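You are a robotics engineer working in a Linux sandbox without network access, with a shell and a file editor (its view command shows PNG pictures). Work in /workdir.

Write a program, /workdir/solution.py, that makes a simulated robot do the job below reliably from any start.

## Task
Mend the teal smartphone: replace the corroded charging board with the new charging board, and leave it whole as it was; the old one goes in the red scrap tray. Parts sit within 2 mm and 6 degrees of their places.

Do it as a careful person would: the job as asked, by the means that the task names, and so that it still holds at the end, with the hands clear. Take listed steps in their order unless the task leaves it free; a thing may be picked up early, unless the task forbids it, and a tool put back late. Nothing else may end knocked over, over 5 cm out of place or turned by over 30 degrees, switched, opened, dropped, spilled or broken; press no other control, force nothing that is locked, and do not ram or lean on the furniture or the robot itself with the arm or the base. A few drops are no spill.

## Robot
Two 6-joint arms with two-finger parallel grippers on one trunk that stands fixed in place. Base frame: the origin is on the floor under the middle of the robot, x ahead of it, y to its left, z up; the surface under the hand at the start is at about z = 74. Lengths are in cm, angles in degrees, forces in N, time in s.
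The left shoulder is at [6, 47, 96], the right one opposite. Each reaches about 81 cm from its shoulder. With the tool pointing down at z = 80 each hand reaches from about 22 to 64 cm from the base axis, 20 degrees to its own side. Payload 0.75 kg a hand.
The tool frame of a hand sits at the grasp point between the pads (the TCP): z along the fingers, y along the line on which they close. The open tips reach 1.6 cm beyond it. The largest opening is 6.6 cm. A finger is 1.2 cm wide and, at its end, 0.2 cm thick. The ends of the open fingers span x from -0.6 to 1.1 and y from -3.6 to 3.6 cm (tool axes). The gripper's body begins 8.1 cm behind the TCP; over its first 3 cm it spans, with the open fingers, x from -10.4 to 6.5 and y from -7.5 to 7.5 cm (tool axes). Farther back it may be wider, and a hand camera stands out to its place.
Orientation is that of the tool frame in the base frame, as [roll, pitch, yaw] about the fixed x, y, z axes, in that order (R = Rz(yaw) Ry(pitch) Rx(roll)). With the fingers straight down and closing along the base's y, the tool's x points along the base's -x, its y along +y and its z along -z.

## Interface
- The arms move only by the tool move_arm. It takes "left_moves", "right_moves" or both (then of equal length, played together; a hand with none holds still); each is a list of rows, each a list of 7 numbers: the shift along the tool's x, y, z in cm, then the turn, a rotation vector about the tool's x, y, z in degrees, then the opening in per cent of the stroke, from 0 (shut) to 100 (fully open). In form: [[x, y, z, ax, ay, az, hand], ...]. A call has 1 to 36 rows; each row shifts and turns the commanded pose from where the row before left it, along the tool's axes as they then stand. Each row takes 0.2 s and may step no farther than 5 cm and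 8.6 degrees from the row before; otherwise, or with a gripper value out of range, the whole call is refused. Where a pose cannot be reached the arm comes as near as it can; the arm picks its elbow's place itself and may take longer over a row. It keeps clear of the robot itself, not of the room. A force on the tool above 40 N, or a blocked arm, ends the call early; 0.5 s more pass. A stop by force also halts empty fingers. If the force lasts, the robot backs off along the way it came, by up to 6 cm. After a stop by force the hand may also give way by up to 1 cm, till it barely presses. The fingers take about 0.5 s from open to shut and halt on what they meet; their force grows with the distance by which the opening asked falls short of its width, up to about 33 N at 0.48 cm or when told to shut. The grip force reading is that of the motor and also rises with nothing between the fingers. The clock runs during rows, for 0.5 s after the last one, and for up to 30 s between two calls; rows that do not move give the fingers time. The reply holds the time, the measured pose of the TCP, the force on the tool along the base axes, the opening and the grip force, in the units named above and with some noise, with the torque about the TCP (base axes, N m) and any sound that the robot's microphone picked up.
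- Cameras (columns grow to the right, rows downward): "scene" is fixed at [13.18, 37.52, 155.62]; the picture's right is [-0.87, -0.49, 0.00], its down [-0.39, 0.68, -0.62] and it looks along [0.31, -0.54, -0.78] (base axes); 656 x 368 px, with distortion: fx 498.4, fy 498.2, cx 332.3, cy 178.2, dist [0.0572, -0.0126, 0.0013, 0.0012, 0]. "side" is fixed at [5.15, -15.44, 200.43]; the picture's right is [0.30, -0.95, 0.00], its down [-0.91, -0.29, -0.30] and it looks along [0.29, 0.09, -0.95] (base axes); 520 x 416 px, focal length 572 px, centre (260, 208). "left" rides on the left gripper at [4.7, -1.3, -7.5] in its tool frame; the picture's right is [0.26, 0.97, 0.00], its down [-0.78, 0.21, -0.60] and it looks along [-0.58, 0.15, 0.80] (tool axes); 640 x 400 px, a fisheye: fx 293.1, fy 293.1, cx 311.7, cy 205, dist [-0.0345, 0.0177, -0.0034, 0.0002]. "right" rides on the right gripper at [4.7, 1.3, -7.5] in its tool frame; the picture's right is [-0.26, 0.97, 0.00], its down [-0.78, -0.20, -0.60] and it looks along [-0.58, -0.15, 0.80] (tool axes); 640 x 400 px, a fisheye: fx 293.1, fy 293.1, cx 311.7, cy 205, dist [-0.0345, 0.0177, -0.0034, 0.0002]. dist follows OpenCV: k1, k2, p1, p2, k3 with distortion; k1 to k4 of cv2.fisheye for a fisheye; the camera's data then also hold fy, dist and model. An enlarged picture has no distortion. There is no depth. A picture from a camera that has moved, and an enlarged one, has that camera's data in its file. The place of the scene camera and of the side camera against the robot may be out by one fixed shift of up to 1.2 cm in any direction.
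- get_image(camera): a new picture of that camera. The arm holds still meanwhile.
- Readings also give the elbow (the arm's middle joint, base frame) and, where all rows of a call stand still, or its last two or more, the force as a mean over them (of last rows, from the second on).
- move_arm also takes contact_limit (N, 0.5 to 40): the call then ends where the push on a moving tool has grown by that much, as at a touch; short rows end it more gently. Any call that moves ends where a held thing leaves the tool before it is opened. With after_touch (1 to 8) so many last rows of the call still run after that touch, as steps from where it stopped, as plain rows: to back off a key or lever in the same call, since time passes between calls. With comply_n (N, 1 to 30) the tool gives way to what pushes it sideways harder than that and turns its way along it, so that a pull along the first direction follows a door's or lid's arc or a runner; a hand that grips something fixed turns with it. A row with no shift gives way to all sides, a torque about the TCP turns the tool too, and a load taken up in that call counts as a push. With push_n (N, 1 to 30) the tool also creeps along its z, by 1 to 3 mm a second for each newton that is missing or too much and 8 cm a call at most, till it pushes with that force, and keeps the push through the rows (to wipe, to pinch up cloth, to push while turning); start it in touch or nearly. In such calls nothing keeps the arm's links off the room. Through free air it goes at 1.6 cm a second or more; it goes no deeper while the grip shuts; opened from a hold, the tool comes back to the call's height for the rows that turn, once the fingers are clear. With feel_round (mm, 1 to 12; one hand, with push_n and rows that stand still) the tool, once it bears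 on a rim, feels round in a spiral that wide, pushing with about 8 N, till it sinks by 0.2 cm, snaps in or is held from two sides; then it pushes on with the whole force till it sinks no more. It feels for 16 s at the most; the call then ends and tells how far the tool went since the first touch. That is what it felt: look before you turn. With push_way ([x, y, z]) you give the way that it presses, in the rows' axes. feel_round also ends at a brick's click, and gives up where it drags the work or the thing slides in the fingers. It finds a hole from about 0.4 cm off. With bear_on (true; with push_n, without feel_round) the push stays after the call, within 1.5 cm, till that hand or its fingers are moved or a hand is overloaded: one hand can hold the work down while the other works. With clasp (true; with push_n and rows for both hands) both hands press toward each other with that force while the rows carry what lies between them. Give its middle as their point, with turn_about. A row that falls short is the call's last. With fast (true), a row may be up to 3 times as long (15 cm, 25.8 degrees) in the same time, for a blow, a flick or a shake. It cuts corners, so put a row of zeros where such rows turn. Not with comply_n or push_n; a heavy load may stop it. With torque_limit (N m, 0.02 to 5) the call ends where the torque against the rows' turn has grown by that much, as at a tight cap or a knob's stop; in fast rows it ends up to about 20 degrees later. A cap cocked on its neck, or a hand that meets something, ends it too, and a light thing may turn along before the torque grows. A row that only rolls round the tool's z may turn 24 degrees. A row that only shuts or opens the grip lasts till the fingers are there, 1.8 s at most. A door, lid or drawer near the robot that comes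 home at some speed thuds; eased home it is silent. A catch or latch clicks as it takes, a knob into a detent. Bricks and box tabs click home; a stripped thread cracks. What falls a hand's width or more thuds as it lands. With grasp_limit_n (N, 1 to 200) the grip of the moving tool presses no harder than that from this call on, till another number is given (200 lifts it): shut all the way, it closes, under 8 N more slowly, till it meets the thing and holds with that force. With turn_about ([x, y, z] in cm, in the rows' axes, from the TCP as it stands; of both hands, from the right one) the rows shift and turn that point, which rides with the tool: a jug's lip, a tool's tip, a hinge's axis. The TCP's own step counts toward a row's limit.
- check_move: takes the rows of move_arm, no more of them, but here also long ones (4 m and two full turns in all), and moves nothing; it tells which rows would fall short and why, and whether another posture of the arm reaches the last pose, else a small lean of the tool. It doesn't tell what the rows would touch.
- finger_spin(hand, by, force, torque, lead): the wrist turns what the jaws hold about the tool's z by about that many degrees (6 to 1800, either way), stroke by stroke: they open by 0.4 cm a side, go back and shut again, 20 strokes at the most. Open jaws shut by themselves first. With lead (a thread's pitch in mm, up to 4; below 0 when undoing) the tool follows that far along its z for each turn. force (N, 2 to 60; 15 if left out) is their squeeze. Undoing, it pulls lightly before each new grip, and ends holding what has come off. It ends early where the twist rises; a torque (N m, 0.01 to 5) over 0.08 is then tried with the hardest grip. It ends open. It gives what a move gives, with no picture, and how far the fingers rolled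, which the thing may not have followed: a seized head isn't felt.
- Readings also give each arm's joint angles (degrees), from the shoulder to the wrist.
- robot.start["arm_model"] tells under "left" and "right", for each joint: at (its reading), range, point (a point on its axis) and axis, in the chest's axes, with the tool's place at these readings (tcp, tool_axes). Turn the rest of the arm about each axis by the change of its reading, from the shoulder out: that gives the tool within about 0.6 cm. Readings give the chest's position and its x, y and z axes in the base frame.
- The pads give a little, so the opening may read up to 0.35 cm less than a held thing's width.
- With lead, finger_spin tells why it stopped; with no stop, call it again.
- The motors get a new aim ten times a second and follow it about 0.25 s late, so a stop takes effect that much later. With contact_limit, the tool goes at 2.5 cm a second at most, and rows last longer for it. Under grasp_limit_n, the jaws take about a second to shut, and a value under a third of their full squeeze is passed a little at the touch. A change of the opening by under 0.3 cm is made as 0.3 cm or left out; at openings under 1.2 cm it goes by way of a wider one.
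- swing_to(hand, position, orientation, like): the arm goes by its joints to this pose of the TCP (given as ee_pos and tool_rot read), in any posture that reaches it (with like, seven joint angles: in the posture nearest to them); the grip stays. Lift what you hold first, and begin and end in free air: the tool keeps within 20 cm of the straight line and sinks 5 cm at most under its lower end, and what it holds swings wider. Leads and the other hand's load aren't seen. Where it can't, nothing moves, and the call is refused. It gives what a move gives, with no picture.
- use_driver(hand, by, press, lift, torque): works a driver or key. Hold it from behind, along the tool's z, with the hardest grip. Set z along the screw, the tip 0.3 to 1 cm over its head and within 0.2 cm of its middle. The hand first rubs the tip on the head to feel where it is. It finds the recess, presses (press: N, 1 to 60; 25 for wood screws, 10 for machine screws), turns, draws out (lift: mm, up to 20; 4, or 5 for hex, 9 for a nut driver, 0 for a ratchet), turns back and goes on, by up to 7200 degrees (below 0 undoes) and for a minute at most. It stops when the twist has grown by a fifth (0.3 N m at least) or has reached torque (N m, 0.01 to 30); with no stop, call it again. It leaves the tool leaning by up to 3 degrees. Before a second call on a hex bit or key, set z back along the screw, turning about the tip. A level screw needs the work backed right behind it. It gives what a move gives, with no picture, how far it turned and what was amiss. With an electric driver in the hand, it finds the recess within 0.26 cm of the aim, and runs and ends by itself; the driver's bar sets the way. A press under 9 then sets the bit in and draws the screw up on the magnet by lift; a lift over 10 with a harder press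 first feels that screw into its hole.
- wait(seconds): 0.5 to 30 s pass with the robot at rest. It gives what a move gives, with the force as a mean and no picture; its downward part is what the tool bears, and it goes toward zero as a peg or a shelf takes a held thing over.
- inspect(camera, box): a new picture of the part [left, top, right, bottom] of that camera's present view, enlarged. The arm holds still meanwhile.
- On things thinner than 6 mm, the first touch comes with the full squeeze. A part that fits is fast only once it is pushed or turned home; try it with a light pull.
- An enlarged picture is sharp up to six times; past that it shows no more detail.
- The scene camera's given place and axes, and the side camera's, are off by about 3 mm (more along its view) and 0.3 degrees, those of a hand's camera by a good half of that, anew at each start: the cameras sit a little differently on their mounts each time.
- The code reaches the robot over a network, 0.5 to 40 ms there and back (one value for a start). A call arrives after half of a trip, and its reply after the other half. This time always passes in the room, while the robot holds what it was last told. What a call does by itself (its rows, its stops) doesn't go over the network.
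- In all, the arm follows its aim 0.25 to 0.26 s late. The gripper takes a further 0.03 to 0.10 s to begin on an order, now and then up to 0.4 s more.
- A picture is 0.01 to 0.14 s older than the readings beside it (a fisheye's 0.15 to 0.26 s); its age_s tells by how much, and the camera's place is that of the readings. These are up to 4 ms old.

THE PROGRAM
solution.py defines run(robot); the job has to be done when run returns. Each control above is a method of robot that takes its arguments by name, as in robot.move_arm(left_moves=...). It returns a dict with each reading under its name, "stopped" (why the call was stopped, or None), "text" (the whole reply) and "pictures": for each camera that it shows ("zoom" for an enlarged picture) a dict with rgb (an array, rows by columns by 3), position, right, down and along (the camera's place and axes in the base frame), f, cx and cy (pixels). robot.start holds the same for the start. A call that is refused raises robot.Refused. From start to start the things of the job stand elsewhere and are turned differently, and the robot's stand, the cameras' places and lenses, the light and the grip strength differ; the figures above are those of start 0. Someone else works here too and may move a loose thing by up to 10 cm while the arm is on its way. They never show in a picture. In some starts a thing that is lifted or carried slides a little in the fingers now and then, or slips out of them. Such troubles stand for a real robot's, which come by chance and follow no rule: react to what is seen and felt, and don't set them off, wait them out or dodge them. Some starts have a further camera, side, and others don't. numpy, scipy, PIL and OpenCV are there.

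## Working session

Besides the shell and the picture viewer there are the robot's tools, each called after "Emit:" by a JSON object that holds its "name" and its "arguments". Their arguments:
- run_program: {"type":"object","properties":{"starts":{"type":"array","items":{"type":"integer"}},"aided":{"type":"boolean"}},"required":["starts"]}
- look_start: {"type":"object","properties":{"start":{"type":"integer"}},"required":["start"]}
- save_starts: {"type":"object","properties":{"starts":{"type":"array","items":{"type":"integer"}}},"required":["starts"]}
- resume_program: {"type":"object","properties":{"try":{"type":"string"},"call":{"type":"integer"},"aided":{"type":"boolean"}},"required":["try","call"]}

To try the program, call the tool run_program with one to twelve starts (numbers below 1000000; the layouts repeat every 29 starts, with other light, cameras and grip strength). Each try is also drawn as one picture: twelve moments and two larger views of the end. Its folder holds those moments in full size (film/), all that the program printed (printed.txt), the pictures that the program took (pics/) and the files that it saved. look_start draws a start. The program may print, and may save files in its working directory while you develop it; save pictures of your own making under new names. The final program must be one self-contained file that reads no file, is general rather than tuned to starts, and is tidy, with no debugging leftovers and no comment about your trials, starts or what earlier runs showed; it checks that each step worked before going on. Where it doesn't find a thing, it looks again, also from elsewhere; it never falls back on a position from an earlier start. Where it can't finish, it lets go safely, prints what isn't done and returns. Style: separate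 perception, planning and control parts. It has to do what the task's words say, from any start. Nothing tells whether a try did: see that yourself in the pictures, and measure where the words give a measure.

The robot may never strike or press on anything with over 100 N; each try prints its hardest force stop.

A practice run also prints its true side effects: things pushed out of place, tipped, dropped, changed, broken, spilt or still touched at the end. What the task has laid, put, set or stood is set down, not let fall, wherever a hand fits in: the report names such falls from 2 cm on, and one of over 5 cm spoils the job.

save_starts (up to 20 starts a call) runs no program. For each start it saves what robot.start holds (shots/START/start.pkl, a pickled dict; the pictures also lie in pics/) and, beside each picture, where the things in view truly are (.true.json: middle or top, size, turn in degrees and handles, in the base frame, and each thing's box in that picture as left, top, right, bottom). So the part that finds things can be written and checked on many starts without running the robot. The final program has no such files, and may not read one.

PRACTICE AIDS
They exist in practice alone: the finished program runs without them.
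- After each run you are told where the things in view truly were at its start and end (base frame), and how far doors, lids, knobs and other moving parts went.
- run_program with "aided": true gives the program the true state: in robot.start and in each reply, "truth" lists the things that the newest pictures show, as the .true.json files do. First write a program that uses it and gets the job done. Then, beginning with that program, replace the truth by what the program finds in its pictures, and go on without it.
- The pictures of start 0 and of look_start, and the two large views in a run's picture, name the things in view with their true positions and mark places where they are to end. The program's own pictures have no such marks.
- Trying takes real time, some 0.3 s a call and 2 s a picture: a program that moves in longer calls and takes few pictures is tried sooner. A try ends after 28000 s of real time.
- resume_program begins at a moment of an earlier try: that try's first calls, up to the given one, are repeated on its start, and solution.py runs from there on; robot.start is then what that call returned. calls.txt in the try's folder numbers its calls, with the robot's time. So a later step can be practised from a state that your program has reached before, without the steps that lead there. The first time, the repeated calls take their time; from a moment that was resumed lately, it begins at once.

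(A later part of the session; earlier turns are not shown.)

```bash
cd /workdir && f(){ awk -v a=$2 -v b=$3 '$1+0>=a && $1+0<=b' runs/053_start$1/out.txt | grep -v "fit#\|lift\|calibrate\|relaxed" | sed 's/ | [lr] tip/ |/; s/ off .*//; s/yaw 180.0//' | cut -c1-135; echo; }; f 2049 215 262 | head -24; f 2049 347 480 | head -40
```

```text
215 TROUBLE INJECTED slip of the connector guard
222 search connector guard [-12. -12.   7.]  0.54 [ -9.84 -13.39  -0.61] 0.86 [ -5.04 -13.61  -2.76] yaw -5.2
226 resembles connector guard 0.07
226 TROUBLE the connector guard is not where it was
233 search connector guard [-12. -12.   7.]  0.42 [ -9.84 -13.4   -0.61] 0.68 [ -5.09 -13.68  -2.75] yaw -6.4
237 resembles connector guard 0.01
237 TROUBLE the connector guard is not where it was
244 search connector guard [-12. -12.   7.]  0.34 [ -9.86 -13.38  -0.61] 0.54 [ -5.12 -13.39  -2.77] yaw -4.0
246 search connector guard [-12. -12.   7.]  0.18 [  4.22 -23.28  -1.2 ] 0.54 [ -5.12 -13.39  -2.77] yaw -4.0
251 search connector guard [-18. -16.   7.]  0.28 [ -7.1  -24.22  -1.2 ] 0.54 [ -5.12 -13.39  -2.77] yaw -4.0
256 search connector guard [ -6. -12.   7.]  0.36 [ -9.62 -13.12  -0.7 ] 0.65 [ -4.97 -13.34  -3.  ] yaw -3.5
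260 resembles connector guard -0.3
260 TROUBLE the connector guard is not where it was

347 TROUBLE INJECTED slip of the battery
354 search battery [-6. -4.  7.]  0.46 [-2.53 -5.56  0.31] 0.54 [-1.42 -5.3  -0.65] yaw -0.3
356 search battery [-6. -4.  7.]  0.35 [ -3.68 -22.54  -0.67] 0.54 [-1.42 -5.3  -0.65] yaw -0.3
361 search battery [-9.  0.  7.]  0.48 [-2.49 -5.5  -0.09] 0.57 [-1.28 -5.28 -0.86] yaw 0.5
366 search battery [ 0. -8.  7.]  0.59 [-2.17 -5.59 -0.21] 0.61 [-1.23 -5.28 -0.79] yaw 0.4
368 search battery [ 0. -8.  7.]  0.33 [ -2.91 -22.76  -1.  ] 0.61 [-1.23 -5.28 -0.79] yaw 0.4
370 search battery [ 0. -8.  7.]  0.21 [ -9.34 -14.82  -0.16] 0.61 [-1.23 -5.28 -0.79] yaw 0.4
375 search battery [-12.  -4.   7.]  0.64 [-13.41   7.73  -0.86] 0.61 [-1.23 -5.28 -0.79] yaw 0.4
377 search battery [-12.  -4.   7.]  0.48 [-13.53   9.9   -0.86] 0.61 [-1.23 -5.28 -0.79] yaw 0.4
379 search battery [-12.  -4.   7.]  0.41 [-2.54 -5.53 -0.13] 0.61 [-1.23 -5.28 -0.79] yaw 0.4
384 search battery [ 0. -4.  7.]  0.51 [-2.14 -5.57 -0.25] 0.61 [-1.23 -5.28 -0.79] yaw 0.4
386 search battery [ 0. -4.  7.]  0.39 [ -3.24 -22.81  -0.68] 0.61 [-1.23 -5.28 -0.79] yaw 0.4
388 search battery [ 0. -4.  7.]  0.2 [ 2.27  7.34 -0.57] 0.61 [-1.23 -5.28 -0.79] yaw 0.4
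393 search battery [-3.  0.  7.]  0.52 [-2.33 -5.39 -0.12] 0.61 [-1.23 -5.28 -0.79] yaw 0.4
395 search battery [-3.  0.  7.]  0.34 [ -3.23 -22.68  -0.66] 0.61 [-1.23 -5.28 -0.79] yaw 0.4
400 search battery [-21.   0.   7.]  0.27 [-3.08 -4.79  0.1 ] 0.61 [-1.23 -5.28 -0.79] yaw 0.4
405 search battery [  3. -20.   7.]  0.44 [  1.87 -26.53  -1.15] 0.61 [-1.23 -5.28 -0.79] yaw 0.4
407 search battery [  3. -20.   7.]  0.3 [-2.78 -6.45  0.11] 0.62 [-1.8  -5.74 -0.51] yaw -1.2
409 search battery [  3. -20.   7.]  0.24 [  9.37 -17.63  -0.35] 0.62 [-1.8  -5.74 -0.51] yaw -1.2
414 search battery [-27. -24.   7.]  0.32 [ -9.1  -16.96  -0.13] 0.62 [-1.8  -5.74 -0.51] yaw -1.2
425 search battery [-12.   8.   7.]  0.16 [-12.9    8.77  -1.14] 0.62 [-1.8  -5.74 -0.51] yaw -1.2
428 resembles battery 0.2
428 TROUBLE the battery is not where it was
435 search battery [-6. -4.  7.]  0.34 [-2.53 -5.57  0.41] 0.42 None
440 search battery [-9.  0.  7.]  0.2 [ 9.16  6.63 -0.39] 0.42 None
445 search battery [ 0. -8.  7.]  0.45 [-2.05 -5.57 -0.24] 0.49 [-1.26 -5.35 -0.72] yaw 0.6
447 search battery [ 0. -8.  7.]  0.33 [ -2.93 -22.76  -1.  ] 0.49 [-1.26 -5.35 -0.72] yaw 0.6
449 search battery [ 0. -8.  7.]  0.21 [ -9.33 -14.75  -0.15] 0.49 [-1.26 -5.35 -0.72] yaw 0.6
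454 search battery [-12.  -4.   7.]  0.59 [-13.43   7.54  -0.86] 0.49 [-1.26 -5.35 -0.72] yaw 0.6
456 search battery [-12.  -4.   7.]  0.47 [-13.51   9.43  -0.86] 0.49 [-1.26 -5.35 -0.72] yaw 0.6
458 search battery [-12.  -4.   7.]  0.26 [-14.04   3.78  -0.94] 0.49 [-1.26 -5.35 -0.72] yaw 0.6
463 search battery [ 0. -4.  7.]  0.39 [ -3.   -22.83  -0.68] 0.49 [-1.26 -5.35 -0.72] yaw 0.6
465 search battery [ 0. -4.  7.]  0.36 [-2.15 -5.59 -0.2 ] 0.49 [-1.26 -5.35 -0.72] yaw 0.6
467 search battery [ 0. -4.  7.]  0.18 [ 2.46  7.31 -0.56] 0.49 [-1.26 -5.35 -0.72] yaw 0.6
472 search battery [-3.  0.  7.]  0.36 [-2.42 -5.56  0.39] 0.49 [-1.26 -5.35 -0.72] yaw 0.6
474 search battery [-3.  0.  7.]  0.35 [ -3.23 -22.82  -0.69] 0.49 [-1.26 -5.35 -0.72] yaw 0.6
```

```bash
cd /workdir && f(){ awk -v a=$2 -v b=$3 '$1+0>=a && $1+0<=b' runs/053_start$1/out.txt | grep -v "fit#\|lift\|calibrate\|relaxed" | awk '!/ search /{if(l)print l;l="";print;next}{l=$0}' | sed 's/ | [lr] tip/ |/; s/ off .*//; s/yaw 180.0//' | cut -c1-135; echo; }; f 2049 480 790 | head -32; f 2053 35 100 | head -22; f 2054 161 205 | head; f 2048 525 620 | head -22; f 2047 117 160 | head -14
```

```text
497 search battery [  6. -12.   7.]  0.25 [ -2.18 -22.42  -1.  ] 0.49 [-1.26 -5.35 -0.72] yaw 0.6
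503 resembles battery 0.43
507 resembles battery 0.46
507 pick battery 0.68 [-0.22 -0.19 -0.64] | [-2.61 -6.01  0.16] F [3. 1. 3.] gap 6.57
510 resembles battery 0.46
510 pick battery 0.68 [-0.25  0.11 -0.56] | [-2.9  -5.96  0.08] F [10.  6. -7.] gap 6.57
514 touch -1.05 | [-3.28 -6.14 -1.58] F [-11.  -6.  14.] gap 6.5
519 eased 0.75 [ 0.22 -0.07  0.03] | [-2.9  -6.02 -0.83] F [ 6.  3. -2.] gap 6.57
520 grip 0 3 1.4 [0.14 0.01 0.05] | [-2.99 -5.95 -0.81] F [ 1.  3. -2.] gap 0.0
521 TROUBLE the fingers did not close well on the battery
525 resembles battery -0.02
525 TROUBLE the battery is not where it was
535 pick link cable 0.71 [-0.12  0.01 -0.81] | [ 2.85 -0.79  1.4 ] F [7. 7. 1.] gap 2.2
538 pick link cable 0.0 [-0.05 -0.08  0.05] | [ 2.78 -0.88  0.54] F [-8. -7.  5.] gap 2.2
540 grip 10 0 0.8 [ 0.04 -0.08  0.05] | [ 2.69 -0.88  0.54] F [-4. -4.  0.] gap 1.29
541   !! ['heard: pop'] None
546 TROUBLE INJECTED slip of the link cable
553 search link cable [-3. -4.  7.]  0.18 [-1.01 -4.24  0.27] 0.64 [-0.09 -5.15 -0.55] yaw -98.9
556 side 180.0 1 [-0.05 -0.02 -0.  ] -99.43 15.24
559 side -90.0 2 [-0.    0.04  0.01] -97.46 15.24
562 TROUBLE the link cable is not where it was
593 search link cable [-21.   0.   7.]  0.15 [-5.97  4.91 -0.04] 0.6 [-0.05 -5.17 -0.48] yaw -97.5
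611 side -90.0 1 [-0.04  0.03  0.01] -97.4 16.38
614 side 180.0 2 [-0.08  0.05  0.01] -98.62 16.37
617 TROUBLE the link cable is not where it was
646 search link cable [-21.   0.   7.]  0.18 [-5.78  4.99 -0.07] 0.46 [-0.09 -5.15 -0.49] yaw -98.8
664 side -90.0 1 [ 0.03 -0.01 -0.  ] -97.27 15.24
667 side 180.0 2 [-0.07 -0.02 -0.01] -99.49 15.28
670 TROUBLE the link cable is not where it was
678 pick corroded board 0.68 [-0.12  0.07 -0.63] | [-5.16 -1.99  1.17] F [-10.  -8.   4.] gap 1.52
683 pick corroded board 0.0 [-0.1   0.05 -0.02] | [-5.18 -2.02  0.58] F [-2. -2.  2.] gap 1.52
685 grip 0 0 0.77 [-0.1   0.04 -0.03] | [-5.18 -2.03  0.59] F [4. 3. 1.] gap 0.65
35 TROUBLE INJECTED slip of the back cover
42 search back cover [-9. -4.  7.]  0.56 [-5.05 -4.93  0.82] 0.71 [-5.25 -4.64  0.35] yaw -1.7
45 side 180.0 1 [ 0.11 -0.06 -0.06] -1.0 21.97
52 pick back cover 1.07 [-0.18  0.45 -0.68] | [-6.5  -5.03  1.66] F [1. 0. 6.] gap 6.59
55 pick back cover 1.07 [ 0.12  0.52 -0.98] | [-6.79 -5.1   1.98] F [ 4.  4. -9.] gap 6.59
60 pick back cover 0.0 [-0.08  0.24 -0.33] | [-6.63 -5.11  1.24] F [ 1. -1. 21.] gap 6.59
65 pick back cover 0.0 [-0.04  0.25 -0.35] | [-6.67 -5.11  1.26] F [-7. -8. 27.] gap 6.59
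70 pick back cover 0.0 [-0.04  0.25 -0.35] | [-6.68 -5.12  1.26] F [ -7. -10.  30.] gap 6.55
75 pick back cover 0.0 [-0.03  0.25 -0.35] | [-6.68 -5.1   1.26] F [ -9. -12.  31.] gap 6.59
80 pick back cover 0.0 [-0.06  0.26 -0.37] | [-6.66 -5.09  1.28] F [ -9. -14.  32.] gap 6.59
82 grip 0 0 0.8 [-0.27 -0.06  0.11] | [-6.47 -5.17  0.7 ] F [-6. -5.  3.] gap 0.0
83 TROUBLE the fingers did not close well on the back cover
87 TROUBLE the holder is not to be seen
91 TROUBLE the holder is not to be seen

161 TROUBLE INJECTED slip of the connector guard
168 search connector guard [-6. 12.  7.]  0.41 [-3.75 13.28 -1.01] 0.9 [ 0.7  13.   -2.68] yaw -8.1
172 resembles connector guard -0.02
172 TROUBLE the connector guard is not where it was
179 search connector guard [-6. 12.  7.]  0.3 [-3.76 13.25 -1.01] 0.78 [ 0.42 12.97 -3.23] yaw -8.4
183 resembles connector guard -0.01
183 TROUBLE the connector guard is not where it was

525 TROUBLE INJECTED slip of the link cable
537 search link cable [-9.  0.  7.]  0.33 [-9.44 -2.31  0.37] 0.67 [-8.26 -1.79 -0.13] yaw -13.4
540 resembles link cable 0.72
545 resembles link cable 0.71
545 pick link cable 0.71 [-0.04  0.16 -0.69] | [-5.9  -3.08  1.38] F [ 2. -5.  2.] gap 2.8
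550 resembles link cable 0.71
550 pick link cable 0.71 [-0.14 -0.02 -0.67] | [-5.83 -3.29  1.37] F [-3.  5.  4.] gap 2.8
552 touch 0.34 | [-5.79 -3.28  0.89] F [-1. -2. 13.] gap 2.82
555 eased 0.05 [-0.18 -0.03 -0.16] | [-5.82 -3.28  0.94] F [ 2. -3. -2.] gap 2.8
558 touch 0.12 | [-5.97 -3.12  0.74] F [-10.  16.  14.] gap 2.84
561 eased 0.07 [-0.02  0.12  0.09] | [-6.   -3.09  0.81] F [-3.  6. -3.] gap 2.8
562 grip 10 0 1.4 [-0.12  0.02  0.03] | [-5.94 -3.21  0.87] F [ 10. -19.  -3.] gap 0.0
563 TROUBLE the fingers did not close well on the link cable
567 resembles link cable -0.66
567 TROUBLE the link cable is not where it was
589 search link cable [-18.   0.   7.]  0.41 [-9.99 -3.21  0.15] 0.64 [-8.75 -2.92 -0.15] yaw -27.7
592 resembles link cable 0.82
598 resembles link cable 0.81
598 pick link cable 0.71 [-0.01  0.18 -0.73] | [-6.66 -5.05  1.2 ] F [ 0.  0. -5.] gap 2.8
602 resembles link cable 0.81
602 pick link cable 0.71 [-0.1   0.09 -0.77] | [-6.62 -5.16  1.21] F [ 0. -3.  1.] gap 2.8
605 touch -0.16 | [-6.75 -5.08  0.11] F [-2.  2. 12.] gap 2.84
117 TROUBLE INJECTED slip of the charging coil
124 search charging coil [-9.  4.  7.]  0.82 [-3.99  5.75 -0.21] 0.88 [-3.15  5.43 -1.09] yaw -3.5
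127 resembles charging coil 0.79
131 resembles charging coil 0.78
131 pick charging coil 0.78 [ 0.   -0.32 -0.77] | [-4.5   5.62  0.14] F [ 0. -1.  6.] gap 5.46
134 resembles charging coil 0.78
134 pick charging coil 0.78 [ 0.07 -0.29 -0.75] | [-4.56  5.65  0.12] F [-1. -1.  3.] gap 5.46
138 touch 0.55 | [-4.5   5.59 -0.3 ] F [-12.  13.  23.] gap 5.49
139 TROUBLE the fingers do not come down beside the charging coil
143 resembles charging coil 0.83
147 resembles charging coil 0.82
147 pick charging coil 0.78 [ 0.24 -0.04 -0.81] | [-4.44  5.67  0.18] F [-6.  6.  6.] gap 5.46
151 resembles charging coil 0.82
151 pick charging coil 0.78 [ 0.38 -0.06 -0.78] | [-4.45  5.53  0.19] F [-0. -0.  0.] gap 5.46
```

```bash
cd /workdir; ls; wc -l src/*.py; cat dev.json; ls runs | tail -5
```

```text
dev.json
pics
runs
shots
solution.py
src
start0
tools
view
    73 src/a_base.py
    92 src/b_solid.py
    68 src/c_models.py
   388 src/d_vision.py
    61 src/f_kin.py
    89 src/g_arm.py
   170 src/h_hand.py
   294 src/i_bench.py
   257 src/j_plan.py
   417 src/k_handling.py
   241 src/l_repair.py
    16 src/z_run.py
  2166 total
{"hook":"hook_edge.py","stop":8}
053_start2050
053_start2051
053_start2052
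053_start2053
053_start2054
```

```bash
cd /workdir; cat src/i_bench.py
```

```text
# ----------------------------------------------------------------------------- what lies on the bench

class Thing:
    """A body with its pose in the holder's frame, or with the hand that holds it.

    Its trail lists where it was lost, and then where it was thought to be found but was not.
    """

    def __init__(self, name, body, place=None, two_sided=False):
        self.name, self.body, self.place, self.two_sided = name, body, place, two_sided
        self.hand, self.in_hand, self.seated, self.lost = None, None, place is not None, False
        self.trail = []

    @property
    def pose(self):
        return self.hand.tip @ self.in_hand if self.hand else self.place

    @property
    def middle(self):
        return apply(self.pose, self.body.middle)

    @property
    def wide(self):
        """Whether its size in a picture tells how far away it is."""
        return self.body.high[1] - self.body.low[1] > 3

    def corners(self, margin=0.0):
        low, high = self.body.low - [margin, margin, 0], self.body.high + [margin, margin, 0]
        return np.stack(np.meshgrid(*zip(low, high)), -1).reshape(-1, 3)

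    def base(self):
        return self.corners()[::2]

    def move(self, motion):
        if self.hand:
            self.in_hand = rigid(inverse(self.hand.tip) @ motion @ self.pose)
        else:
            self.place = rigid(motion @ self.place)


class Grip:
    """Where the finger tips take a part, with their heading and the part's width there."""

    def __init__(self, point, yaw, width):
        self.point, self.yaw, self.width, self.misses = np.array(point, float), yaw, width, 0

    def hold(self, lean):
        """The pose of the finger tips on the part."""
        slant = np.sin(np.radians(lean))
        return pose(self.point + turn([0, 0, self.yaw]) @ [0.4 * slant, 0, 0.5 * abs(slant)], attitude(self.yaw, lean))

    def cover(self, play, lean=0, heights=(0.0,)):
        """Points that the fingers cover, at heights above their tips, when open by this much more than the width."""
        points = [(x, sign * (self.width / 2 + y), -height) for height in heights for sign in (-1, 1)
                  for x in np.linspace(-0.6 - 0.36 * height, 0.6 + 0.2 * height, 9)
                  for y in np.linspace(0.1, play / 2 + 0.3 + 0.45 * height, 7)]
        return apply(self.hold(lean), points)


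class Part(Thing):
    """A part of the phone; its body is drawn where it sits in the phone.

    Only the first of its grips suits the phone, where the fingers may open by play; the others free it from a corner.
    Outside the phone the finger tips go down to the level of its sole, and then up again by step.
    It is let go hover above its seat, looked at from so many sides, and pushed home at the points listed in presses.
    Its bed is the loose part that keeps it from going home if that has shifted.
    """

    def __init__(self, name, body, height, grips, play, hover, presses=(), sole=None, step=0.0, squeeze=200, sides=2,
                 bed=None, **options):
        super().__init__(name, body, **{"place": np.eye(4), **options})
        self.bed, self.refusals = bed, 0
        self.grips = [Grip((x, y, height), wrap(yaw + half), width) for half in (0, 180) for x, y, yaw, width in grips]
        self.grip, self.lean, self.play, self.hover, self.presses = self.grips[0], 0, play, hover, presses
        self.sole, self.step, self.squeeze, self.sides = body.low[2] if sole is None else sole, step, squeeze, sides

    @property
    def hold(self):
        return self.grip.hold(self.lean)

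    @property
    def misses(self):
        """How often the fingers have come for it since they last took it."""
        return sum(grip.misses for grip in self.grips)

    @property
    def over_holder(self):
        return bool((np.abs(self.middle[:2]) < HOLDER.high[:2] + 1).all())

    def start_afresh(self):
        self.trail = []
        for grip in self.grips:
            grip.misses = 0


def triangulate(part, sightings):
    """Correct a part's pose by all the views that showed it, each with where it showed its middle and what else."""
    if len(sightings) > 1:
        part.move(pose(meeting_point([(view.pose[:3, 3], middle) for view, middle, _ in sightings]) - part.middle))
    heading = yaw_of(part.place)
    for view, _, surroundings in sightings:
        pivot = part.place @ pose(part.body.middle)
        result = fit(view, [(part.body, part.place)], *surroundings, pivot, [0.01, 0.01, 0.01, 6, 6, 3], 0.22)
        if result.support > 0.45:
            part.move(result.motion)
    if tilt_of(part.place) < (7 if part.presses else 3.5):
        part.place = pose(part.middle, yaw=heading) @ pose(-part.body.middle)


class Bench:
    """The things of the job, and how pictures tell where they are."""

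    def __init__(self):
        on_board = dict(height=0.5, grips=[(-5.2, -2.02, 0, 0.73), (-5.15, -2.02, 90, 1.27)],
                        play=0.77, hover=0.3, sole=0.45)
        self.old = Part("corroded board", OLD_BOARD, **on_board)
        self.new = Part("new board", NEW_BOARD, **on_board, place=None)
        cable = Part("link cable", CABLE, 0.5, [(2.65, -0.8, 0, 1.4), (-4.55, -0.8, 0, 1.4)],
                     0.8, 0.33, [(-1, -0.8, 0.38)], bed=self.new, two_sided=True)
        battery = Part("battery", BATTERY, 0.63, [(x, 0, 0, 4.4) for x in (-0.9, -2.7, 0.9)] + [(-0.9, 0, 90, 5.6)],
                       0.8, 0.3)
        speaker = Part("loudspeaker", SPEAKER, 0.85, [(-5, 1.55, 0, 1.5), (-5, 1.55, 90, 1.4)],
                       0.6, 0.2, step=0.3, two_sided=True)
        guard = Part("connector guard", GUARD, 0.96, [(-5, -0.55, -90, 1.7), (-5, -0.55, 0, 2.0)],
                     0.6, 0.3, [(-5, -0.55, 1.2)], bed=speaker, two_sided=True)
        coil = Part("charging coil", COIL, 0.78, [(-0.8, 0, 0, 5.0), (-0.8, 0, 90, 4.0)],
                    0.8, 0.5, squeeze=12, bed=battery, two_sided=True)
        cover = Part("back cover", COVER, 0.75, [(x, 0, 0, 5.8) for x in (-1.5, -4, 3)],
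                     0.8, 0.4, [(0, 0, 1.38)], sides=1, bed=coil)
        self.stack = [cable, battery, speaker, guard, coil, cover]
        self.frame = Part("phone's frame", FRAME, 0.18, [(-1.5, 0, 0, 5.8)], 0.8, 0.3, [(0, 0.5, 0.4)])
        self.holder, self.tray = Thing("holder", HOLDER, np.eye(4)), Thing("scrap tray", TRAY, two_sided=True)
        self.pad, self.mat = Thing("pad", PAD), Thing("ribbed mat", MAT, two_sided=True)
        self.holder.seated = False
        self.things = [self.holder, self.frame, self.old, self.new, *self.stack, self.tray, self.pad, self.mat]

    def phone(self):
        return [thing for thing in self.things if thing.seated and self.frame.seated]

    def seat(self, part):
        """The pose of a part that sits in the phone, or that of the phone's frame in the holder."""
        return np.eye(4) if part is self.frame else self.frame.place.copy()

    def known(self):
        return [thing for thing in self.things if thing.pose is not None and not thing.lost]

    def held_by(self, hand):
        return next((thing for thing in self.things if thing.hand is hand), None)

    def besides(self, things):
        """The known things other than these.  While the new board stands on its pad, the pad goes with it."""
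        known = self.known()
        mounted = self.new in things and self.new in known and self.pad in known
        mounted = mounted and np.linalg.norm((self.new.middle - self.pad.middle)[:2]) < 1.5
        return [thing for thing in known if thing not in things and not (mounted and thing is self.pad)]

    def surroundings(self, hand, movers=()):
        """The other things as two lists of (body, pose): those whose outline is sure, and the rest."""
        rest = self.besides(movers)
        loose = [thing for thing in rest
                 if isinstance(thing, Part) and not thing.seated and (thing.hand or thing.over_holder)]
        return ([(thing.body, thing.pose) for thing in rest if thing not in loose],
                [(thing.body, thing.pose) for thing in loose] + (hand.fingers() if hand else []))

    def match(self, hand, view, movers, pivot, spread, reach, twist):
        return fit(view, [(thing.body, thing.pose) for thing in movers], *self.surroundings(hand, movers),
                   pivot, spread, reach, twist)

    def anchor(self, hand, view, reach):
        """Correct the hand's pose by where a view shows the holder, and the phone's by its play in the holder."""
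        pivot = pose([*np.clip(hand.tip[:2, 3], -5, 5), 0.3])

        def match(reach):
            return self.match(hand, view, [self.holder, *self.phone()], pivot,
                              [reach, reach, reach, 3, 3, 3], reach, 3 * min(reach, 2))

        result = match(reach)
        if result.support < 0.62:
            wider = match(2.5 * reach)
            result = wider if wider.support > result.support + 0.06 else result
        if result.support < (0.38 if reach < 1 else 0.45) or result.count < 70:
            return False
        hand.correct(result.motion)
        view.pose = hand.camera
        result = self.match(hand, view, [self.holder], pivot, [0.05, 0.05, 0.05, 0.5, 0.5, 0.5], 0.15, 0)
        if result.support > 0.6 and result.count > 150:
            hand.correct(result.motion)
            view.pose = hand.camera
        if self.frame.seated:
            result = self.match(hand, view, self.phone(), np.eye(4), [0.05, 0.05, 0.001, 0.01, 0.01, 0.3], 0.15, 0)
            for thing in self.phone() if result.support > 0.55 and result.count > 80 else []:
                thing.move(result.motion)
        return True

    def measure(self, hand, view, thing, reach, twist, rise, tilt, close_up=False):
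        """Correct a thing's pose by a view.  It may be off by reach and twist, and up or down by rise and tilt."""
        pivot = thing.pose @ pose(thing.body.middle)

        def match(rise, tilt):
            return self.match(hand, view, [thing], pivot, [reach, reach, rise, tilt, tilt, max(twist, 1)], reach, twist)

        result = match(rise, tilt) if thing.wide else match(rise if close_up else 0.005, min(tilt, 0.3))
        if result.support < 0.7 and not thing.seated:
            looser = match(max(rise, 0.3), max(tilt, 3.0))
            result = looser if looser.support > result.support + 0.12 else result
        found = result.support > 0.5 and result.count >= 16
        found = found and (thing.hand is not None or self.resembles(hand, view, thing, result.motion) > -0.1)
        if found:
            thing.move(result.motion)
        return found

    def resembles(self, hand, view, thing, motion=np.eye(4)):
        return likeness(view, thing.body, motion @ thing.pose, *self.surroundings(hand, [thing]))

    def review(self, hand, view):
        """Note which of the wide parts on the bench are plainly gone from a view."""
        for part in self.stack:
            if part.wide and not (part.hand or part.lost or part.over_holder):
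                part.lost = self.resembles(hand, view, part) < -0.1

    def ground(self, points, thing):
        """The height of whatever, other than this thing, lies at these points."""
        eye = np.array([0, 0, 2000.0])
        rays = points * [1, 1, 0] - eye
        rays /= np.linalg.norm(rays, axis=1, keepdims=True)
        scene = [(other.body, pose(-eye) @ other.pose) for other in self.besides([thing]) if not other.hand]
        return np.maximum(eye[2] + cast(scene, rays)[0] * rays[:, 2], BENCH)

    def at_rest(self, thing, place):
        """The pose in which a thing comes to rest on the others if it is let down from a pose."""
        body = thing.body
        x, y = (np.linspace(body.low[k], body.high[k], 9) - body.middle[k] for k in (0, 1))
        grid = np.stack([*np.meshgrid(x, y), np.zeros((9, 9))], -1).reshape(-1, 3)
        centre = pose(apply(place, body.middle) * [1, 1, 0], yaw=yaw_of(place))
        slopes = np.array(list(itertools.product(np.linspace(-0.6, 0.6, 25), repeat=2)))
        levels = (self.ground(apply(centre, grid), thing) - slopes @ grid[:, :2].T).max(1)
        best = (levels + 0.05 * np.abs(slopes).sum(1)).argmin()
        pitch, roll = np.degrees(np.arctan(slopes[best]))
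        return centre @ pose([0, 0, levels[best]], turn([roll, -pitch, 0])) @ pose(-np.r_[body.middle[:2], body.low[2]])

    def guesses(self, view, thing, middle, radius):
        """Poses at which a view may show a thing lying on the bench or on something else."""
        body = thing.body

        def lying(level, middle, radius, **options):
            yaws = range(0, 180 if thing.two_sided else 360, 10 if (body.high - body.low).max() < 6 else 6)
            return likely_places(view, body, level - body.low[2], middle, radius, 3, yaws, **options)

        places = lying(BENCH, middle, radius) + lying(BENCH, middle, radius, share=0.15)
        if thing is self.tray:
            return places
        places += lying(BENCH + 0.5, middle, radius, ground=None)
        for support, level, colour in ((self.holder, 0.0, ORANGE), (self.holder, 0.7, DARK), (self.tray, -1.0, RED),
                                       (self.mat, -0.3, np.add(PAD_BLUE, GROOVE) / 2), (self.stack[-1], -0.5, TEAL)):
            if support in self.besides([thing]) and np.abs(support.middle[:2] - middle).max() < radius + 7:
                area = (support.middle, 9) if radius > 9 else (middle, radius)
                places += lying(level, *area, ground=colour)
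        for index, place in enumerate(places):
            for _ in range(2):
                centre = apply(place, body.middle)
                sight = centre - view.pose[:3, 3]
                place = pose(sight * (apply(self.at_rest(thing, place), body.middle) - centre)[2] / sight[2]) @ place
            places[index] = self.at_rest(thing, place)
        if thing is self.new:
            places += likely_places(view, body, PEDESTAL, middle, radius)
        if thing.place is not None and thing.over_holder:
            places += [self.seat(thing), self.at_rest(thing, thing.place)]
        return places

    def rate(self, hand, view, thing, place, slack=1.0):
        """How well a view shows a thing near a pose, and at what pose.  It may lie higher or tilted by the slack."""
        others, vague = self.surroundings(hand, [thing])
        reach = float(np.clip(0.15 * np.linalg.norm((thing.body.high - thing.body.low)[:2]), 0.5, 2))
        tilt = 2 * slack + 0.4 * tilt_of(place)
        spread = [reach, reach, 0.3 * slack, tilt, tilt, 6]
        result = fit(view, [(thing.body, place)], others, vague, place @ pose(thing.body.middle), spread, reach, 6)
        heading = 0.0 if thing.place is None else yaw_of(thing.place)
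        options = sorted([result.motion @ place, half_turned(thing.body, result.motion @ place)],
                         key=lambda option: abs(wrap(yaw_of(option) - heading)))
        score, place = best_of((likeness(view, thing.body, option, others, vague), option)
                               for option in (options[:1] if thing.two_sided else options))
        return score * min(1.0, result.support / 0.65) - self.doubt(view, thing, place, others + vague), place

    def doubt(self, view, thing, place, scene):
        """What speaks against a pose: it is mostly hidden, far from where the thing was lost, or was wrong before."""
        points = apply(place, thing.body.points)
        seen = in_sight(view.pose, scene, points) & view.holds(view.project(apply(inverse(view.pose), points)))
        gaps = [np.linalg.norm((apply(place, thing.body.middle) - spot)[:2]) for spot in thing.trail] or [0]
        return 0.6 * max(0.0, 0.6 - seen.mean()) + 0.006 * max(0.0, gaps[0] - 11) + 0.12 * np.less(gaps[1:], 1.5).sum()

    def identify(self, hand, view, thing, guesses):
        """The ratings and poses that come of some guesses, the best first."""
        rated = [self.rate(hand, view, thing, place, 0.7 if thing.wide else 0.1) for place in guesses]
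        return sorted(rated, key=lambda entry: -entry[0])
```

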